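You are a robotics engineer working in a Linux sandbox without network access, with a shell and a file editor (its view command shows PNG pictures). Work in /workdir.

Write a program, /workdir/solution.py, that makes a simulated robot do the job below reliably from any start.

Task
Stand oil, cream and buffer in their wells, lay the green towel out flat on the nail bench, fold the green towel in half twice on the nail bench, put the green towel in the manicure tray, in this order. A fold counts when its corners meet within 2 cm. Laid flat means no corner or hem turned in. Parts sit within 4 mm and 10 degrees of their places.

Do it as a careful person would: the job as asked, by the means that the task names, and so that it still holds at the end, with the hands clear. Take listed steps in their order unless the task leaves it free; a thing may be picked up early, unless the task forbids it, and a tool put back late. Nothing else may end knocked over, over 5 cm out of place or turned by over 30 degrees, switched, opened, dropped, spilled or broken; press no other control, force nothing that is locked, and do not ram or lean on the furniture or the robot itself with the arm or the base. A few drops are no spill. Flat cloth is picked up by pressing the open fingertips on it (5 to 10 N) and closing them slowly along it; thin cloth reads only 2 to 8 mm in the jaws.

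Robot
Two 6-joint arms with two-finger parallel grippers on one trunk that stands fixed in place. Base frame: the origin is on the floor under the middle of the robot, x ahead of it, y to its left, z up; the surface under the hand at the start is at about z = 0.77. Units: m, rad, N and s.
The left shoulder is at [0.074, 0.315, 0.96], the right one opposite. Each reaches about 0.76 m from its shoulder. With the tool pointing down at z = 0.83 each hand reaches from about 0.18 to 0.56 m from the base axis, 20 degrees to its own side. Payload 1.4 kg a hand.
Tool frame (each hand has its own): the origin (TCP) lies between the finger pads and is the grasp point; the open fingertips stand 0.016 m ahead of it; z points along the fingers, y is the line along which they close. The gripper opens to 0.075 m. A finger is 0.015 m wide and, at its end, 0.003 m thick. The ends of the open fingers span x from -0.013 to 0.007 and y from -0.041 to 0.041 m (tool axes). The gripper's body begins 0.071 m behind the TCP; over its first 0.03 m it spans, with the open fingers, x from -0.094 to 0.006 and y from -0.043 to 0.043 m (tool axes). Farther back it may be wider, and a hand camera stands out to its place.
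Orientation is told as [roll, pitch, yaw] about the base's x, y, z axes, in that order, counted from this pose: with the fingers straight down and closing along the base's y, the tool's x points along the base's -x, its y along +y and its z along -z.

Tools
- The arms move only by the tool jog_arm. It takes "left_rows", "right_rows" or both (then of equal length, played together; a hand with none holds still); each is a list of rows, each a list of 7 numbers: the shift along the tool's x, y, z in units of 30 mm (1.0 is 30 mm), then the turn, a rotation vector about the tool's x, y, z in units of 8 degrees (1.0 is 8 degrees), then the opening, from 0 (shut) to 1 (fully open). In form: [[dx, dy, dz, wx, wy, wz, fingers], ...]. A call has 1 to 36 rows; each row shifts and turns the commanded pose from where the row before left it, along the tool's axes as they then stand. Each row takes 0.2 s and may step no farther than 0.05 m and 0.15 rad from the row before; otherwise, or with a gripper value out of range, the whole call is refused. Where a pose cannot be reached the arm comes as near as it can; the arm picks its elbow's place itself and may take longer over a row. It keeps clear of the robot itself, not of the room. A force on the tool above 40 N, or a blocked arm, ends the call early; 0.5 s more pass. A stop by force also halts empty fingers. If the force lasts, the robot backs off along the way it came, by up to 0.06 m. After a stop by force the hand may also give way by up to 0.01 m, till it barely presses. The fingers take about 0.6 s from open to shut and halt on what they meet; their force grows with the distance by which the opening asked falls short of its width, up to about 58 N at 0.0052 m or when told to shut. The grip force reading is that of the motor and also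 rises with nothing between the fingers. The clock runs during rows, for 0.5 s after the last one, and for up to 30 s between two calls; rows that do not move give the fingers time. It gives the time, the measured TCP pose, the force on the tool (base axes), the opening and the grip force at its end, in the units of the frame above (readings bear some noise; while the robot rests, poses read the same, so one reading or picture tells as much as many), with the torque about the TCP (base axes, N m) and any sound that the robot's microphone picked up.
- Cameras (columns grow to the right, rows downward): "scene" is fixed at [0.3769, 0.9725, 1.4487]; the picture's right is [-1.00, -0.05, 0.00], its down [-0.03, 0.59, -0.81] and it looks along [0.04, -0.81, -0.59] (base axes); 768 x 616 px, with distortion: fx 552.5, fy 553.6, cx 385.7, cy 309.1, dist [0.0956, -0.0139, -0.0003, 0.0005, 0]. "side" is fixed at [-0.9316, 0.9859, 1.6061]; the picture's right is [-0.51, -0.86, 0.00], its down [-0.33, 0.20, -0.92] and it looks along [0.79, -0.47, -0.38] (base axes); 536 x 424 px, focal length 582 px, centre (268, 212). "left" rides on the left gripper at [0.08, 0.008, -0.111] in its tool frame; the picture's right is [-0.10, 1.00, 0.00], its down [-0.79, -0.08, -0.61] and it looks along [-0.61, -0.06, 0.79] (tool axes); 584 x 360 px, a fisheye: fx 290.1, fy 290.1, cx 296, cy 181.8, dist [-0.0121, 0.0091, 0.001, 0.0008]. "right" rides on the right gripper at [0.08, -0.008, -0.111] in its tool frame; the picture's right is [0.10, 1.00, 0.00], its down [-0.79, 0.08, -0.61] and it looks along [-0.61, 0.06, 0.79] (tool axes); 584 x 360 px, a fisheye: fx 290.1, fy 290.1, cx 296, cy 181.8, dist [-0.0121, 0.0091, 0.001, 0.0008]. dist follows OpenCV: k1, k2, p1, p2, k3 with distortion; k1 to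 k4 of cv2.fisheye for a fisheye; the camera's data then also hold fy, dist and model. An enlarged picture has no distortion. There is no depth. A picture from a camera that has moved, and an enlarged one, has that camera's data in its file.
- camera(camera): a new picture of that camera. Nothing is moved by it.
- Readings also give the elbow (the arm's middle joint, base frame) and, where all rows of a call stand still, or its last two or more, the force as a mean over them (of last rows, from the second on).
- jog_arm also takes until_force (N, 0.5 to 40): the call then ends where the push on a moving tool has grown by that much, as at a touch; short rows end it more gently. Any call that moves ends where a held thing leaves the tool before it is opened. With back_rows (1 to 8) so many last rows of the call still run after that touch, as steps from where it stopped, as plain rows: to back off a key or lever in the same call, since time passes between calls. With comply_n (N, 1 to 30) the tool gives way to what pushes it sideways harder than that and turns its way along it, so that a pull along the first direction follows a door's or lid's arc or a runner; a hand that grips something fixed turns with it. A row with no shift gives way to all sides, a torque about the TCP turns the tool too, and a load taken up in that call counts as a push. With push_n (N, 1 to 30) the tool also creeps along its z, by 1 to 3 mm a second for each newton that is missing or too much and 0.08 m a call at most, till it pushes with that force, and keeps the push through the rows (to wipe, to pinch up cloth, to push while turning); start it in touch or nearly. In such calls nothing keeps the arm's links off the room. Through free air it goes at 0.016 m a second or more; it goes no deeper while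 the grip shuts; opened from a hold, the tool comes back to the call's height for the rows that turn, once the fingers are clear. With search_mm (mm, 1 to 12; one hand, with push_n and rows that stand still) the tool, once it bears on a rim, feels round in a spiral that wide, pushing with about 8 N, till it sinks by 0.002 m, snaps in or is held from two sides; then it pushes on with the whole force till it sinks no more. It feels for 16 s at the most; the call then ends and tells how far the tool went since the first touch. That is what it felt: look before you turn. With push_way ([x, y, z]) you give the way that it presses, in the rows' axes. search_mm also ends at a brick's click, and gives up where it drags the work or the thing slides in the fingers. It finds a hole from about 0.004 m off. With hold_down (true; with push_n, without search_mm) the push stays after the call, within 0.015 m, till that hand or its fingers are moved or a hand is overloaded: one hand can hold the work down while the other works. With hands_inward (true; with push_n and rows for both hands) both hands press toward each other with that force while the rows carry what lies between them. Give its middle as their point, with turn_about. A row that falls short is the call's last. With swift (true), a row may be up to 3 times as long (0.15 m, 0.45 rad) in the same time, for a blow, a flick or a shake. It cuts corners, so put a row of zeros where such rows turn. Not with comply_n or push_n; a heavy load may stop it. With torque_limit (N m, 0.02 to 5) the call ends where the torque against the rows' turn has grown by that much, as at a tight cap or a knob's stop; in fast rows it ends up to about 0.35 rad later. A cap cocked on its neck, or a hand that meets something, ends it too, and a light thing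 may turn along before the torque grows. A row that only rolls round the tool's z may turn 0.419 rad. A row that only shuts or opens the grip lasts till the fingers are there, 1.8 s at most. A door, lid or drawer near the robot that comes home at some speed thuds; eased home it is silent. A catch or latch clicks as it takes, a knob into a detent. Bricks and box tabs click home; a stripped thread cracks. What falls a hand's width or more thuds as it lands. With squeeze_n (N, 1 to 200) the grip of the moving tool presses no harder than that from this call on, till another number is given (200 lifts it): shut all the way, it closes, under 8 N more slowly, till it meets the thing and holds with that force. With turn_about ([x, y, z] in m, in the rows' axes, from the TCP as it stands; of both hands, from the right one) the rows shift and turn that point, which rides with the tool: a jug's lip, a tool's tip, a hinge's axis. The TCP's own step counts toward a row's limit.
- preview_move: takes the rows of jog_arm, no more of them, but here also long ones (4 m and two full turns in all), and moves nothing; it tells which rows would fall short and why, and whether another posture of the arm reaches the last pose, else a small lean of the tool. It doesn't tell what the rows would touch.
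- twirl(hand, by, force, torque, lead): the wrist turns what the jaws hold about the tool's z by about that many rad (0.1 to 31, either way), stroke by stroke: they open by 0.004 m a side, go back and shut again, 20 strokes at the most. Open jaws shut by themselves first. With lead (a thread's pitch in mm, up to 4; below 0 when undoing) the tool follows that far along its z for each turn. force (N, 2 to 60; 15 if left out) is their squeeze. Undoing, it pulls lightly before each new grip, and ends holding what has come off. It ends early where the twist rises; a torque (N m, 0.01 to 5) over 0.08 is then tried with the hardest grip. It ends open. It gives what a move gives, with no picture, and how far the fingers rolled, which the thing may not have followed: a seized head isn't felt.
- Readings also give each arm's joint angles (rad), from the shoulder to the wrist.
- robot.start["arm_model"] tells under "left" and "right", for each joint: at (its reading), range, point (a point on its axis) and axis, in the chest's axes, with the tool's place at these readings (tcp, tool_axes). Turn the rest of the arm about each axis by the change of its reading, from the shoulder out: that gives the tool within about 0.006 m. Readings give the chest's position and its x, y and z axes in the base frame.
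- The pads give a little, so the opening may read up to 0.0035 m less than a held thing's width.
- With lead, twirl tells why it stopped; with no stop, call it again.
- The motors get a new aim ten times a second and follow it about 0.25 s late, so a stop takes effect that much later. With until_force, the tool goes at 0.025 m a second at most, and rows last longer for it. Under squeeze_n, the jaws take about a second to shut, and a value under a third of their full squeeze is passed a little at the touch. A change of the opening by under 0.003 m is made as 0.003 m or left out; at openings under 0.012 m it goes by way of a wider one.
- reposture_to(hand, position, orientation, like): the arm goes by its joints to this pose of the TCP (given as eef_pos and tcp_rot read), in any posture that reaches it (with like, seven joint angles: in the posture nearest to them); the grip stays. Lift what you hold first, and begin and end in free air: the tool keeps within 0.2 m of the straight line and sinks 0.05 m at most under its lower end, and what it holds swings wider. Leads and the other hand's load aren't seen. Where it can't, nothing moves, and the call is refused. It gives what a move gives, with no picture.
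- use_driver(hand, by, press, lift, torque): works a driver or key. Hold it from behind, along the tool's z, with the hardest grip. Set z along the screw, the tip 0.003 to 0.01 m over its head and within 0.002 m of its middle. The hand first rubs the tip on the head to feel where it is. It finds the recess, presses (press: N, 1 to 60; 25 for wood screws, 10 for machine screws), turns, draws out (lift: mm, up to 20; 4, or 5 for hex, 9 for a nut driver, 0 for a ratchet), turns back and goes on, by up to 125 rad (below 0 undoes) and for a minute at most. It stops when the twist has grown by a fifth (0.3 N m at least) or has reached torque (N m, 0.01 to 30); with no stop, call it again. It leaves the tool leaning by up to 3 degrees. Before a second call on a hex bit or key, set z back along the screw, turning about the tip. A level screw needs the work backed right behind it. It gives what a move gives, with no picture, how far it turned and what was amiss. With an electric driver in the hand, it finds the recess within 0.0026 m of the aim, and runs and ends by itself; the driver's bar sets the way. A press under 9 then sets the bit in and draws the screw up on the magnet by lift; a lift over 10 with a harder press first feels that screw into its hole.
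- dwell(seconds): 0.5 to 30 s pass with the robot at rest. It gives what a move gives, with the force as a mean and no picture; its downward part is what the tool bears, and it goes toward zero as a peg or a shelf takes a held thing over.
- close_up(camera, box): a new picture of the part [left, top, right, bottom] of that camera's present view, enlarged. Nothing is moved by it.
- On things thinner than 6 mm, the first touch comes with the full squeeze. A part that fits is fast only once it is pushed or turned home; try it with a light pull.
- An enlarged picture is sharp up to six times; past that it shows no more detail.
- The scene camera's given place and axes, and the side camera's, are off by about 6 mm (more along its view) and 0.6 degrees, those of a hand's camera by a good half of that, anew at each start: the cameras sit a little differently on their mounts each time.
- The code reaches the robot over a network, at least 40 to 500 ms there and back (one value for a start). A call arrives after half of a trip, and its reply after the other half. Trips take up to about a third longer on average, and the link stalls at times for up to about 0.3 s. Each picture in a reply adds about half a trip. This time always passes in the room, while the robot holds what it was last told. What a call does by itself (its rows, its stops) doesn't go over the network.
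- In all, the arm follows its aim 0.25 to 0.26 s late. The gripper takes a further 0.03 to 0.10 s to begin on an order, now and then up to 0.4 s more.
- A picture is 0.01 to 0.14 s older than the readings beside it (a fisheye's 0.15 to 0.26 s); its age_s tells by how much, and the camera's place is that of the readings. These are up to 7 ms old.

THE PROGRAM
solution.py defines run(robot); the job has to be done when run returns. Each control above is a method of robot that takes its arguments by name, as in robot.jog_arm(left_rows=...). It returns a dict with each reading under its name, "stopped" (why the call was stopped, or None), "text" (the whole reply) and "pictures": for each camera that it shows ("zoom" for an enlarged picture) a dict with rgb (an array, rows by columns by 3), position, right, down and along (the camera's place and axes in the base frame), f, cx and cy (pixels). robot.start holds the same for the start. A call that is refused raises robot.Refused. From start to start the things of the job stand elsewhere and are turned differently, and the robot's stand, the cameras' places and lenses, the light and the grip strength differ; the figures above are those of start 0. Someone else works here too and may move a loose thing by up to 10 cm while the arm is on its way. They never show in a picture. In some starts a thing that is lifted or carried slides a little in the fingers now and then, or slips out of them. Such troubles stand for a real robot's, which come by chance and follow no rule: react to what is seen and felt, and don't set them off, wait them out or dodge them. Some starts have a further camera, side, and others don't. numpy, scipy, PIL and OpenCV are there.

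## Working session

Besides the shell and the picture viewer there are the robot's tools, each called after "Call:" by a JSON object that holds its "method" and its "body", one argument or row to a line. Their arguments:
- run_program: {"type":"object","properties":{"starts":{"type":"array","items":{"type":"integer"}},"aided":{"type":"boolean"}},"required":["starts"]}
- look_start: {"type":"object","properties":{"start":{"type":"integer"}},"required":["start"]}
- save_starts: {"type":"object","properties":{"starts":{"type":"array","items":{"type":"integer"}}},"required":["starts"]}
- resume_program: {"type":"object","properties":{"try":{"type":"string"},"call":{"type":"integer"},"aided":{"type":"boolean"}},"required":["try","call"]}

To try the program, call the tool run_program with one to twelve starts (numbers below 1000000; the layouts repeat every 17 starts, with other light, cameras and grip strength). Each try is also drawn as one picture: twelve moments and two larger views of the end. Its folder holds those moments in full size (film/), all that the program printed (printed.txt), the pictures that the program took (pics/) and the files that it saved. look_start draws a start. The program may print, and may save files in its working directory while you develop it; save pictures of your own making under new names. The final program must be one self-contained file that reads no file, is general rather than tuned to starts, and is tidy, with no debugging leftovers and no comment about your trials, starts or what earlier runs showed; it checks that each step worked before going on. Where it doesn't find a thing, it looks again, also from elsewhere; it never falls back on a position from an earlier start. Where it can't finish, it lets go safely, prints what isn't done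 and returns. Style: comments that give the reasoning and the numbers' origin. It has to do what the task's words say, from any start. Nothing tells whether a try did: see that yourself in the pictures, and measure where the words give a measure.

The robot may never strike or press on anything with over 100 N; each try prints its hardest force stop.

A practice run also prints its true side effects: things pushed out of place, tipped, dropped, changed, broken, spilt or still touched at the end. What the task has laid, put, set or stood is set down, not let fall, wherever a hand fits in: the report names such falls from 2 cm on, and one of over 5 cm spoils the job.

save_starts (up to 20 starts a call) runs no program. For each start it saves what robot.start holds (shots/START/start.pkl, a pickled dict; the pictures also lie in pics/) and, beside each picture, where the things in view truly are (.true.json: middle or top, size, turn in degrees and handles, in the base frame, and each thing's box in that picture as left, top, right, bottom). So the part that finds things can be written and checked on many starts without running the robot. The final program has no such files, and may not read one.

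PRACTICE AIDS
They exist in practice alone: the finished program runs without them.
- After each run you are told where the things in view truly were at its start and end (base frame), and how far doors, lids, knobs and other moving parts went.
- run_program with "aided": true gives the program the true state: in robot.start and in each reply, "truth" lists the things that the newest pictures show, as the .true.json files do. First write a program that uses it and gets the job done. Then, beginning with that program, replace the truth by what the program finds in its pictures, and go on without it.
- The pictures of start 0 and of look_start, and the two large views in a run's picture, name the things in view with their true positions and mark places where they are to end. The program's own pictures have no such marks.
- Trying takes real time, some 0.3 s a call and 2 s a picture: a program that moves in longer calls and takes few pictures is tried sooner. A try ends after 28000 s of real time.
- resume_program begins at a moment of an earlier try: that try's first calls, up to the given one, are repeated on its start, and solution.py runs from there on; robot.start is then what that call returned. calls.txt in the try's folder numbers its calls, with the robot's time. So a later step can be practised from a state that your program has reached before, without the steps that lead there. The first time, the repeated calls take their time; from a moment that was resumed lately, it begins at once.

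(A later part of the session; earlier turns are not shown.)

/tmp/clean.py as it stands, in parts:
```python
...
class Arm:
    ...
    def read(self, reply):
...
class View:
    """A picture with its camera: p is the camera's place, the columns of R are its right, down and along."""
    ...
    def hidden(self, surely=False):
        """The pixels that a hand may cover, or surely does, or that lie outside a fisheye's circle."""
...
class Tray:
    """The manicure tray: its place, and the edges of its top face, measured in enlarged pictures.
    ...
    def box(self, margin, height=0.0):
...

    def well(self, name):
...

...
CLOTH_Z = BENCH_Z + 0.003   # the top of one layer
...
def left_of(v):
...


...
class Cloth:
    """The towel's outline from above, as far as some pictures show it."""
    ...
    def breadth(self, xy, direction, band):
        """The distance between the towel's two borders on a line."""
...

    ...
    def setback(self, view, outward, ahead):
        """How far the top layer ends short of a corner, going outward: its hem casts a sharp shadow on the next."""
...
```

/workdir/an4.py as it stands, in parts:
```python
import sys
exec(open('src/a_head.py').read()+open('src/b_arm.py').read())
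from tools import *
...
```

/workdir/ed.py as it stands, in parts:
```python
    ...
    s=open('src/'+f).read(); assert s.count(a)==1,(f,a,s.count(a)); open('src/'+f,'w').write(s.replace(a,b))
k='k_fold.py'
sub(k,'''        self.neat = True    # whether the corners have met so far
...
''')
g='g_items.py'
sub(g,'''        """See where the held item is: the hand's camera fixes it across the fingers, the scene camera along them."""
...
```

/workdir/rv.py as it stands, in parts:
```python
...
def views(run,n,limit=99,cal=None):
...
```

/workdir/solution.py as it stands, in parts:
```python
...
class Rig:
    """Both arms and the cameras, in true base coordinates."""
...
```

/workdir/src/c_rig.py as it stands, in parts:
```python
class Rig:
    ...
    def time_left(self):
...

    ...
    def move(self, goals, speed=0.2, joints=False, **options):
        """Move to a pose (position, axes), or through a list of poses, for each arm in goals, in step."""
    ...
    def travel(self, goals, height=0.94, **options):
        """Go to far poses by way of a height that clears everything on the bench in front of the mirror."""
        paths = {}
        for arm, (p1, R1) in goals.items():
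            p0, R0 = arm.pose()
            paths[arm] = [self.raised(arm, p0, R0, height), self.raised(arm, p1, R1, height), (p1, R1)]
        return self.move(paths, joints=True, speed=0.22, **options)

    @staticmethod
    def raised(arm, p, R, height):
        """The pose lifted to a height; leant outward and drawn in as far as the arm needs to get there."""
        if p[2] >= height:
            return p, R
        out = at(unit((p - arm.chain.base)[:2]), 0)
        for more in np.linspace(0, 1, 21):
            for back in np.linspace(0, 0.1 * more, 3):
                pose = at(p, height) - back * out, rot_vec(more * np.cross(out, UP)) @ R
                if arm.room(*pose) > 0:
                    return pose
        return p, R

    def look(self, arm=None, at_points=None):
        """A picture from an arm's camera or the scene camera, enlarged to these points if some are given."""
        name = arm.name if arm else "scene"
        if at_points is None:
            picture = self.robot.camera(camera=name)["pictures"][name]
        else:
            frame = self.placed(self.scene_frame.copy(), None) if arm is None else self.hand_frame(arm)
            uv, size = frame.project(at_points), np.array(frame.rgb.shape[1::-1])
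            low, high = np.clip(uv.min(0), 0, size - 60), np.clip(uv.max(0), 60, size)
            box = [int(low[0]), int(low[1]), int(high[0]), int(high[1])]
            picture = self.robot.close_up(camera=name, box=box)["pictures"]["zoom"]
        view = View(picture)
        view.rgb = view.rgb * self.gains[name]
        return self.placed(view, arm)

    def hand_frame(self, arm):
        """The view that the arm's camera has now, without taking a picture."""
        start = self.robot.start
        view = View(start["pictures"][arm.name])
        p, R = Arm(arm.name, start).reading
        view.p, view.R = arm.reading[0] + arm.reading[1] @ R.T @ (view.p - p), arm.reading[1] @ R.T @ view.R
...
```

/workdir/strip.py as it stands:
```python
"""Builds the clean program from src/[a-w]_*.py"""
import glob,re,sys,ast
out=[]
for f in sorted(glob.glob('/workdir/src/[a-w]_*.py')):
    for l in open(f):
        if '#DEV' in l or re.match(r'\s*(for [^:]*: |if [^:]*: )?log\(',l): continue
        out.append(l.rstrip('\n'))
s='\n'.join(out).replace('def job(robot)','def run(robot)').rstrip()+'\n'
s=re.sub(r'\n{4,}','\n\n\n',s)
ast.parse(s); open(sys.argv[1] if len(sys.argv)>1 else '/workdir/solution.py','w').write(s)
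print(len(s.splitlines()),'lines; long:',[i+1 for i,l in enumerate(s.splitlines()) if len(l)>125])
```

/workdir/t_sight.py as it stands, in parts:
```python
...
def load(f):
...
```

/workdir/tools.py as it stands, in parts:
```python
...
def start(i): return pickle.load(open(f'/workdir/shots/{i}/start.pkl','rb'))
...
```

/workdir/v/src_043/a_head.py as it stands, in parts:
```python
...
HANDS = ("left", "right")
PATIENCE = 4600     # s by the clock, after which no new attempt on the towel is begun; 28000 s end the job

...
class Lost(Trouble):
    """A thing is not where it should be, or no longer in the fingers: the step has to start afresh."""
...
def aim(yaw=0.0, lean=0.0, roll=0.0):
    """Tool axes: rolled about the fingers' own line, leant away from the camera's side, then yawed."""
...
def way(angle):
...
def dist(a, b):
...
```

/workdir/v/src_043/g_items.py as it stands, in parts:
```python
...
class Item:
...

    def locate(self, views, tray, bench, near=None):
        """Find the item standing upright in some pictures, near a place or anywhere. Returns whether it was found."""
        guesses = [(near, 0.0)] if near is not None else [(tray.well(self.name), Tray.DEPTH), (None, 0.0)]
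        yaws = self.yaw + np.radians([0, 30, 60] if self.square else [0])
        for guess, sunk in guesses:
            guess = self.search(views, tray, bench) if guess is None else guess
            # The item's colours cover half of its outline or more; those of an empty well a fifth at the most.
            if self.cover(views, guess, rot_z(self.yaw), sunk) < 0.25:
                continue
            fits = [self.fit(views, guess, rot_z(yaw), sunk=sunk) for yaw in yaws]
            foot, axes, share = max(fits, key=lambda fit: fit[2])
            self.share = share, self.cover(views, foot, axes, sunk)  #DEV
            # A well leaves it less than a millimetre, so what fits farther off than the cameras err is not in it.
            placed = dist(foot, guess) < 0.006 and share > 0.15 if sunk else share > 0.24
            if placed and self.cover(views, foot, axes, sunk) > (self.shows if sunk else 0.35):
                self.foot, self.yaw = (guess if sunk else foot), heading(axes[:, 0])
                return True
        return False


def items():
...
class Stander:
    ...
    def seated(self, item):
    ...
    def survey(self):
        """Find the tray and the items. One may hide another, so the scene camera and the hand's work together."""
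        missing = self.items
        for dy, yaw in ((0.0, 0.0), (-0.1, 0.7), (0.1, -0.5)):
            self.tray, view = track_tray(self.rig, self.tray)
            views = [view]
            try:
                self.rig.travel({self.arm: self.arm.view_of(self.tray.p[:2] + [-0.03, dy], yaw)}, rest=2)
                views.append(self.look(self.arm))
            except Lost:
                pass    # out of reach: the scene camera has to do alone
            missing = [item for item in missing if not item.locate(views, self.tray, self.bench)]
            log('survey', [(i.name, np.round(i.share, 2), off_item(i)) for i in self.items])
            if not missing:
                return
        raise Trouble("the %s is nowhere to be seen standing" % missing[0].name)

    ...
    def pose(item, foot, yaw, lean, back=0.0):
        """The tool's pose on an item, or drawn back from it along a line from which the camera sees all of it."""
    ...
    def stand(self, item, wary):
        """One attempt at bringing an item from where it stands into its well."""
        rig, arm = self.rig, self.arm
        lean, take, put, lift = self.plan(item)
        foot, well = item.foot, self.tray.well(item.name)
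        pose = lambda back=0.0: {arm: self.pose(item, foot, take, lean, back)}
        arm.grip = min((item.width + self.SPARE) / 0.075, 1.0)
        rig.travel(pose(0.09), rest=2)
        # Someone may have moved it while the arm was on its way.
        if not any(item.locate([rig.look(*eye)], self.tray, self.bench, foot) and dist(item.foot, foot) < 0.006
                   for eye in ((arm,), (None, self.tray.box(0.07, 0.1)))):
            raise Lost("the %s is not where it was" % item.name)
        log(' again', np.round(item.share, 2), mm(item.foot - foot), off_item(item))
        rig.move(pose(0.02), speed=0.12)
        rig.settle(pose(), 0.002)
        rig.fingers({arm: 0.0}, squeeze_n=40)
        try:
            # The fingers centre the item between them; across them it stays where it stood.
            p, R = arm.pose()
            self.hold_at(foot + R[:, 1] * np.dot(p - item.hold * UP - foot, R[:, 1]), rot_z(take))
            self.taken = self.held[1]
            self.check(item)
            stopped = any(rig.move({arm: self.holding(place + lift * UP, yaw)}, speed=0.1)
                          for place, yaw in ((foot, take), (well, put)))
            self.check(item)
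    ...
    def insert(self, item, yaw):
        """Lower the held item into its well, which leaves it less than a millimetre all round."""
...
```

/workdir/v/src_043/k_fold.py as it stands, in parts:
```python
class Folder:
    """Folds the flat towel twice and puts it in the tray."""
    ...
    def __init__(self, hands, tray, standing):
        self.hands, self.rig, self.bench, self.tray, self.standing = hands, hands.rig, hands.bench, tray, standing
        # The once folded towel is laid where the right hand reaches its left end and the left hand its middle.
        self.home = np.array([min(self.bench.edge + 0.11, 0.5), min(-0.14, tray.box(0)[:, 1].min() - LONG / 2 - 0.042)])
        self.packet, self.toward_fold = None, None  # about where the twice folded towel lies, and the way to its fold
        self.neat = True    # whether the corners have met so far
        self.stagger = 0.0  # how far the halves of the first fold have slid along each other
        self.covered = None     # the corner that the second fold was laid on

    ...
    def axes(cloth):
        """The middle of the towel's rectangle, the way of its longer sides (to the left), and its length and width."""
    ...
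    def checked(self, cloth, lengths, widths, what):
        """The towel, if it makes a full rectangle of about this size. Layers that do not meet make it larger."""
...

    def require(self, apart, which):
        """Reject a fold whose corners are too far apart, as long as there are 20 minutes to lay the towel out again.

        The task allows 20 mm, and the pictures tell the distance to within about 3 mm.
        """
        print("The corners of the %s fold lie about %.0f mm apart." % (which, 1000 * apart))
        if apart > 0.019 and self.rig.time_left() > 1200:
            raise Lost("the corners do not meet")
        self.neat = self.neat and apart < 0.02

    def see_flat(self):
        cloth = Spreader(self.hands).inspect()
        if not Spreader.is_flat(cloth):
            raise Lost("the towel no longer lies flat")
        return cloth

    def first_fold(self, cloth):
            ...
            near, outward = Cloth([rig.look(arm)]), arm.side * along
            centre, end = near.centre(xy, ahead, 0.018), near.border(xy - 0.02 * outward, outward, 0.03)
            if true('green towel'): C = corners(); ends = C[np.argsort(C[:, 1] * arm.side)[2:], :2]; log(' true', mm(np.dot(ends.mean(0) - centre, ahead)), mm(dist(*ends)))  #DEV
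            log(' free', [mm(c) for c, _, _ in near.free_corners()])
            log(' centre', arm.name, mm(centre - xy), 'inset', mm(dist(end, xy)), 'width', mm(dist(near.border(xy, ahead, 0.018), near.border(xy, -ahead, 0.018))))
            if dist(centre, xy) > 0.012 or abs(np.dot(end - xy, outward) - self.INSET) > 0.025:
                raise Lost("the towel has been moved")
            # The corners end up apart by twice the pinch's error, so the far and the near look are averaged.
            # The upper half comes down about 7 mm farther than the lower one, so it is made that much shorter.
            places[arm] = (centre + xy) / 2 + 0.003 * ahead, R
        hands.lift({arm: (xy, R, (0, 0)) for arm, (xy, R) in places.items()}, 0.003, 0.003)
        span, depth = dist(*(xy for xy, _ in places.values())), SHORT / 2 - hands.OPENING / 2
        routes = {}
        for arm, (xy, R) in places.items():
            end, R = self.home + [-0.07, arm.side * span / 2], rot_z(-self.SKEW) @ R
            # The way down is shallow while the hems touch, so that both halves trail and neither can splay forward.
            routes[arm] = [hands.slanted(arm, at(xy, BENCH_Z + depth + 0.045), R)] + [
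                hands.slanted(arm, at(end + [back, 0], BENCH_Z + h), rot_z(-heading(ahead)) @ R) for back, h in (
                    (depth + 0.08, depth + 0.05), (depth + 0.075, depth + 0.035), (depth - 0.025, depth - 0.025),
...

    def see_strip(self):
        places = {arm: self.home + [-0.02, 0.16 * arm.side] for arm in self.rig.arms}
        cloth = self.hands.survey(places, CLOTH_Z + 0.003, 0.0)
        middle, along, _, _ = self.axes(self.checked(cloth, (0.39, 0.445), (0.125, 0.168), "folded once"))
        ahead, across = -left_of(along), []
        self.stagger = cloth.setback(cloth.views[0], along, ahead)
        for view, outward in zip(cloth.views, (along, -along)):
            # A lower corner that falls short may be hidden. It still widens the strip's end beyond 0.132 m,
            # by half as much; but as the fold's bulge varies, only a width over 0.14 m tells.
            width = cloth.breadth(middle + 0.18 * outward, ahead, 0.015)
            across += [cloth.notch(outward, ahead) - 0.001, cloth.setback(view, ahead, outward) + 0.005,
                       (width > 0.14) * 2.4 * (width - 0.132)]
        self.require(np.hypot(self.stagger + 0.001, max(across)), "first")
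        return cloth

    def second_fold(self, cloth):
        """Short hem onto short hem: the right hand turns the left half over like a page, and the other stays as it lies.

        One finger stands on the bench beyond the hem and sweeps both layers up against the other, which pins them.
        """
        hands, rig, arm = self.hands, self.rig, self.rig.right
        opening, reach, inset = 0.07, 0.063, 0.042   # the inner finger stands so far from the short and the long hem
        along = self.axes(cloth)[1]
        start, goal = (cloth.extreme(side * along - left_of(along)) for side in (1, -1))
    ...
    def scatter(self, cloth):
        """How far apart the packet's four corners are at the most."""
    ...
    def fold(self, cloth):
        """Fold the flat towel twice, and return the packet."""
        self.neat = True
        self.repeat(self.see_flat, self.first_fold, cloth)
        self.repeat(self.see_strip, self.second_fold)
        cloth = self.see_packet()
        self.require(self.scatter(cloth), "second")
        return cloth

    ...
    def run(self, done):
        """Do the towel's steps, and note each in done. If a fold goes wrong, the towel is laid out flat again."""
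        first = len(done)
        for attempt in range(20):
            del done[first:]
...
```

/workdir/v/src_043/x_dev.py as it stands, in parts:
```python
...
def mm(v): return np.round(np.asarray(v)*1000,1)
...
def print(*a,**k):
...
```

```bash
cd /workdir && cat > /tmp/e3.py <<'E'
def sub(f,a,b):
    p='/workdir/src/'+f; s=open(p).read(); assert s.count(a)==1,(f,a,s.count(a)); open(p,'w').write(s.replace(a,b))
# ---- items
sub('g_items.py','''    def locate(self, views, tray, bench, near=None):
        """Find the item standing upright in some pictures, near a place or anywhere. Returns whether it was found."""
        guesses = [(near, 0.0)] if near is not None else [(tray.well(self.name), Tray.DEPTH), (None, 0.0)]
''','''    def locate(self, views, tray, bench, near=None, roam=True):
        """Whether the item is seen standing upright: near a place, or else in its well or (roaming) anywhere."""
        guesses = [(near, 0.0)] if near is not None else [(tray.well(self.name), Tray.DEPTH)] + [(None, 0.0)] * roam
''')
sub('g_items.py','''        missing = self.items
        for dy, yaw in ((0.0, 0.0), (-0.1, 0.7), (0.1, -0.5)):
''','''        missing, self.arm.grip = self.items, 1.0    # shut fingers would hide the wells from the hand's camera
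        # What stood in its well is sought elsewhere only when two looks have missed it there.
        stood = [item for item in self.items if item.foot is not None and self.seated(item)]
        for dy, yaw, last in ((0.0, 0.0, False), (-0.1, 0.7, False), (0.1, -0.5, True)):
''')
sub('g_items.py','''            missing = [item for item in missing if not item.locate(views, self.tray, self.bench)]
''','''            missing = [item for item in missing
                       if not item.locate(views, self.tray, self.bench, roam=last or item not in stood)]
''')
s=open('/workdir/src/g_items.py').read(); i=s.index('        # Someone may have moved it'); j=s.index('        rig.move(pose(0.02)'); print(s[i:j])
s=s[:i]+'''        # Someone may have moved it while the arm was on its way.
        there = lambda *eye: item.locate([rig.look(*eye)], self.tray, self.bench, foot) and dist(item.foot, foot) < 0.006
        if not (there(arm) or there(None, self.tray.box(0.07, 0.1))):
            # A hand that leans far has the item at its picture's rim. With half the lean it points straight at it.
            rig.move({arm: (pose(0.09)[arm][0], aim(take, lean / 2))}, speed=0.12, rest=2)
            if not there(arm):
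                raise Lost("the %s is not where it was" % item.name)
            rig.move(pose(0.09), speed=0.12)
'''+s[j:]; open('/workdir/src/g_items.py','w').write(s)
# ---- folds
sub('k_fold.py','''        self.covered = None ''','''        # How far ahead of the towel's middle line each hand pinches for the first fold. The upper half comes down
        # about 6 mm farther than the lower one, so it is made that much shorter.
        self.trim = dict.fromkeys(self.rig.arms, 0.003)
        self.covered = None ''')
sub('k_fold.py','''            # The upper half comes down about 7 mm farther than the lower one, so it is made that much shorter.
            places[arm] = (centre + xy) / 2 + 0.003 * ahead, R
''','''            places[arm] = (centre + xy) / 2 + self.trim[arm] * ahead, R
''')
s=open('/workdir/src/k_fold.py').read(); i=s.index('    def see_strip'); j=s.index('    def second_fold')
s=s[:i]+'''    @staticmethod
    def overshoot(cloth, view, middle, outward, ahead):
        """How far the upper half of the first fold reaches beyond the lower one at an end; below zero if it is short."""
        notch, short = cloth.notch(outward, ahead), cloth.setback(view, ahead, outward)
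        # A lower corner that falls short may be hidden. It still widens the strip's end beyond 0.132 m,
        # by half as much; but as the fold's bulge varies, only a width over 0.14 m tells.
        width = cloth.breadth(middle + 0.18 * outward, ahead, 0.015)
        size = max(notch - 0.001, short + 0.005, (width > 0.14) * 2.4 * (width - 0.132))
        # The upper half is the short one if its hem shows, or if it is the one that sticks out beside a notch.
        return -size if short > 0.004 or notch > 0.005 and cloth.setback(view, outward, ahead) < 0.003 else size

    def see_strip(self):
        places = {arm: self.home + [-0.02, 0.16 * arm.side] for arm in self.rig.arms}
        cloth = self.hands.survey(places, CLOTH_Z + 0.003, 0.0)
        middle, along, _, _ = self.axes(self.checked(cloth, (0.39, 0.445), (0.125, 0.168), "folded once"))
        ahead, across = -left_of(along), 0.0
        self.stagger = cloth.setback(cloth.views[0], along, ahead)
        for arm, view in zip(self.rig.arms, cloth.views):
            error = self.overshoot(cloth, view, middle, arm.side * along, ahead)
            # About a third of it comes from the arm's calibration and would recur, so a next pinch allows for that.
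            self.trim[arm] = np.clip(self.trim[arm] + error / 2 / 3, -0.007, 0.012)
            across = max(across, abs(error))
        self.require(np.hypot(self.stagger + 0.001, across), 0.019, "first")
        return cloth

'''+s[j:]
i=s.index('    def require'); j=s.index('    def see_flat')
s=s[:i]+'''    def require(self, apart, most, which):
        """Reject a fold whose corners are too far apart, as long as there is ample time to lay the towel out again.

        The task allows 20 mm. The pictures tell the distance to within about 3 mm, and a poor first fold also spoils
        the second, so the first is held to a little less than that.
        """
        print("The corners of the %s fold lie about %.0f mm apart." % (which, 1000 * apart))
        if apart > most and self.rig.time_left() > PATIENCE / 4:
            raise Lost("the corners do not meet")
        self.neat = self.neat and apart < 0.02

'''+s[j:]
s=s.replace('self.require(self.scatter(cloth), "second")','self.require(self.scatter(cloth), 0.02, "second")').replace('for attempt in range(20):','for attempt in range(30):')
open('/workdir/src/k_fold.py','w').write(s)
sub('a_head.py','PATIENCE = 4600 ','PATIENCE = 2300 ')
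E
python3 /tmp/e3.py && python3 strip.py /tmp/clean.py && python3 undef.py /tmp/clean.py && ./build.sh >/dev/null; (timeout 60 python3 fake.py fold 10 2>&1 | tail -3) & 
cat > /tmp/o.py <<'E'
import cv2,numpy as np,json,sys
sys.path.insert(0,'/tmp')
import clean as S
S.View.hidden=lambda s,surely=False: s.rgb.sum(-1)<-1
L={103:(305,451),105:(621,810),106:(373,696),107:(278,384,569),108:(314,500,647),109:(616,),110:(751,),112:(755,),113:(625,)}
eye=iter([(11,-23),(26,-11),(-23,8),(-26,8),(-14,5),(-11,-11),(12,-8),(-10,-21),(-5,-7),(-11,-22),(8,3),(-10,-4),(11,-11),(-5,-11),(17,7),(10,13)])
for st,ks in L.items():
    for k in ks:
        o=[]
        for n,c,s in ((k,'left',1),(k+1,'right',-1)):
            f=f'/workdir/runs/043_start{st}/pics/{n:03d}_{c}'; j=json.load(open(f+'.json')); j['rgb']=cv2.imread(f+'.png')[...,::-1].astype(np.float32); v=S.View(j); v.arm=None; v.hands=[]
            cl=S.Cloth([v],0.776); m,al,ln,_=S.Folder.axes(cl); ah=-S.left_of(al); m=m+s*al*(ln/2-0.207)
            cl.breadth=lambda *a:0.13
            o.append(round(1000*S.Folder.overshoot(cl,v,m,s*al,ah)))
        print(st,k,o,next(eye))
E
python3 /tmp/o.py; wait; for d in runs/040_start52 runs/041_start68 runs/042_start93; do tail -1 $d/log.txt; done; grep -n "def travel" -A32 src/c_rig.py; grep -n "def park" -A14 src/c_rig.py; grep -n "def follow" -A4 src/c_rig.py
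```

```text
        # Someone may have moved it while the arm was on its way.
        if not any(item.locate([rig.look(*eye)], self.tray, self.bench, foot) and dist(item.foot, foot) < 0.006
                   for eye in ((arm,), (None, self.tray.box(0.07, 0.1)))):
            raise Lost("the %s is not where it was" % item.name)
        log(' again', np.round(item.share, 2), mm(item.foot - foot), off_item(item))

2304 lines; long: []
start 10The corners of the first fold lie about 25 mm apart.
 in True  lean [[0, 34], [28, 52], [26, 35]] ['lean 0.45 [0.45 0.3 ] 16.2 69.7', 'lean 0.03 [0.02 0.3 ] 16.2 66.0']  tray (7, 'l', [0.12, 0.43, 0.02])  time 123
103 305 [10, -27] (11, -23)
103 451 [19, -13] (26, -11)
105 621 [-25, 7] (-23, 8)
105 810 [-28, 7] (-26, 8)
106 373 [-18, 6] (-14, 5)
106 696 [7, -12] (-11, -11)
107 278 [11, -7] (12, -8)
107 384 [-15, -27] (-10, -21)
107 569 [-10, -9] (-5, -7)
108 314 [-16, -28] (-11, -22)
108 500 [8, 6] (8, 3)
108 647 [-14, -11] (-10, -4)
109 616 [8, 7] (11, -11)
110 751 [6, -14] (-5, -11)
112 755 [14, 6] (17, 7)
113 625 [8, 6] (10, 13)
 496.9  463 #298 end
 853.4 3086 #500 end
 512.2 1521 #282 end
133:    def travel(self, goals, height=0.94, **options):
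134-        """Go to far poses by way of a height that clears everything on the bench in front of the mirror."""
135-        paths = {}
136-        for arm, (p1, R1) in goals.items():
137-            p0, R0 = arm.pose()
138-            paths[arm] = [self.raised(arm, p0, R0, height), self.raised(arm, p1, R1, height), (p1, R1)]
139-        return self.move(paths, joints=True, speed=0.22, **options)
140-
141-    @staticmethod
142-    def raised(arm, p, R, height):
143-        """The pose lifted to a height; leant outward and drawn in as far as the arm needs to get there."""
144-        if p[2] >= height:
145-            return p, R
146-        out = at(unit((p - arm.chain.base)[:2]), 0)
147-        for more in np.linspace(0, 1, 21):
148-            for back in np.linspace(0, 0.1 * more, 3):
149-                pose = at(p, height) - back * out, rot_vec(more * np.cross(out, UP)) @ R
150-                if arm.room(*pose) > 0:
151-                    return pose
152-        return p, R
153-
154-    def look(self, arm=None, at_points=None):
155-        """A picture from an arm's camera or the scene camera, enlarged to these points if some are given."""
156-        name = arm.name if arm else "scene"
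157-        if at_points is None:
158-            picture = self.robot.camera(camera=name)["pictures"][name]
159-        else:
160-            frame = self.placed(self.scene_frame.copy(), None) if arm is None else self.hand_frame(arm)
161-            uv, size = frame.project(at_points), np.array(frame.rgb.shape[1::-1])
162-            low, high = np.clip(uv.min(0), 0, size - 60), np.clip(uv.max(0), 60, size)
163-            box = [int(low[0]), int(low[1]), int(high[0]), int(high[1])]
164-            picture = self.robot.close_up(camera=name, box=box)["pictures"]["zoom"]
165-        view = View(picture)
123:    def park(self, *arms):
124-        """Swing the arms out to the sides, behind the bench's front edge, where they hide nothing."""
125-        goals = {}
126-        for arm in arms or self.arms:
127-            goal = np.array([0.2, 0.53 * arm.side, 1.02]), aim(0.9 * arm.side, 0.25)
128-            if dist(arm.pose()[0], goal[0]) > 0.03:
129-                goals[arm] = goal
130-        if goals:
131-            self.travel(goals)
132-
133-    def travel(self, goals, height=0.94, **options):
134-        """Go to far poses by way of a height that clears everything on the bench in front of the mirror."""
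135-        paths = {}
136-        for arm, (p1, R1) in goals.items():
137-            p0, R0 = arm.pose()
59:    def follow(self, paths, rest=1, free=True, **options):
60-        """Run paths of joint angles, one set per row, with the lead that cancels friction."""
61-        commands = {arm: arm.lead(list(path) + [path[-1]] * rest) for arm, path in paths.items()}
62-        before = {arm: arm.q for arm in paths}
63-        stopped = self.play(commands, **options)
```

```bash
cd /workdir && head -2 runs/040_start52/log.txt | cut -c1-100; ls -d runs/040* ; for d in runs/03[3-9]_start* runs/041_start* ; do [ -f $d/log.txt ] && echo $d $(head -1 $d/log.txt | cut -c1-18) '|' $(tail -1 $d/log.txt | cut -c1-18); done | tail -40; python3 strip.py && python3 undef.py solution.py && python3 - <<'E'
import pickle,sys,numpy as np
sys.path.insert(0,'/workdir')
import solution as S
class R: start=pickle.load(open('/workdir/shots/0/start.pkl','rb'))
r=S.Rig(R); print(r.gains, r.time_left())
E
cp -r src v/src_044; cp solution.py v/solution_044.py
```

```text
 384.9    1 #230 cached
 384.9    1 #230 bench edge -4.3 middle -24.9 mirror -10.9 gauge -0.1
runs/040_start52
runs/033_start12 299.6 4 #130 c | 411.3 632 #182 e
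runs/034_start12 299.6 6 #130 c | 391.8 516 #177 e
runs/035_start12 299.6 6 #130 c | 385.3 424 #174 e
runs/036_start17 2.9 10 #2 tra | 988.6 5191 #512 e
runs/036_start20 2.6 10 #2 tra | 114.1 345 #42 en
runs/036_start22 4.8 12 #2 tra | 956.3 4776 #576 e
runs/036_start31 4.5 13 #2 tra | 914.2 4465 #456 e
runs/036_start32 2.8 10 #2 tra | 980.1 4817 #432 e
runs/036_start44 4.3 13 #2 tra | 186.6 565 #92 en
runs/037_start17 0.0 0 #0 cac | 865.3 4051 #433 e
runs/037_start20 0.0 0 #0 cac | 760.6 3344 #391 e
runs/037_start31 0.0 0 #0 cac | 863.4 4173 #407 e
runs/037_start32 0.0 0 #0 cac | 900.6 4065 #374 e
runs/037_start44 0.0 0 #0 cac | 689.3 2218 #398 e
runs/038_start51 4.4 13 #2 tra | 724.0 2391 #486 e
runs/038_start52 2.9 9 #2 tra | 502.4 1850 #294 e
runs/038_start57 3.0 9 #2 tra | 582.9 2082 #370 e
runs/038_start61 3.9 10 #2 tra | 692.9 2488 #371 e
runs/038_start64 5.1 13 #2 tra | 784.7 2515 #455 e
runs/039_start52 384.9 1120 #230 c | 578.5 1913 #335 e
runs/041_start68 4.4 10 #2 tra | 853.4 3086 #500 e
runs/041_start73 5.2 13 #2 tra | 360.4 1158 #239 e
runs/041_start77 2.6 7 #2 tra | 896.0 3248 #477 e
runs/041_start79 4.8 12 #2 tra | 949.1 3370 #518 e
runs/041_start83 3.3 9 #2 tra | 774.5 2612 #408 e
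runs/041_start84 2.8 7 #2 tra | 894.7 3160 #521 e
2304 lines; long: []
{'left': array([1., 1., 1.], dtype=float32), 'right': array([1., 1., 1.], dtype=float32), 'scene': array([1., 1., 1.], dtype=float32)} 2299.9999902248383
```

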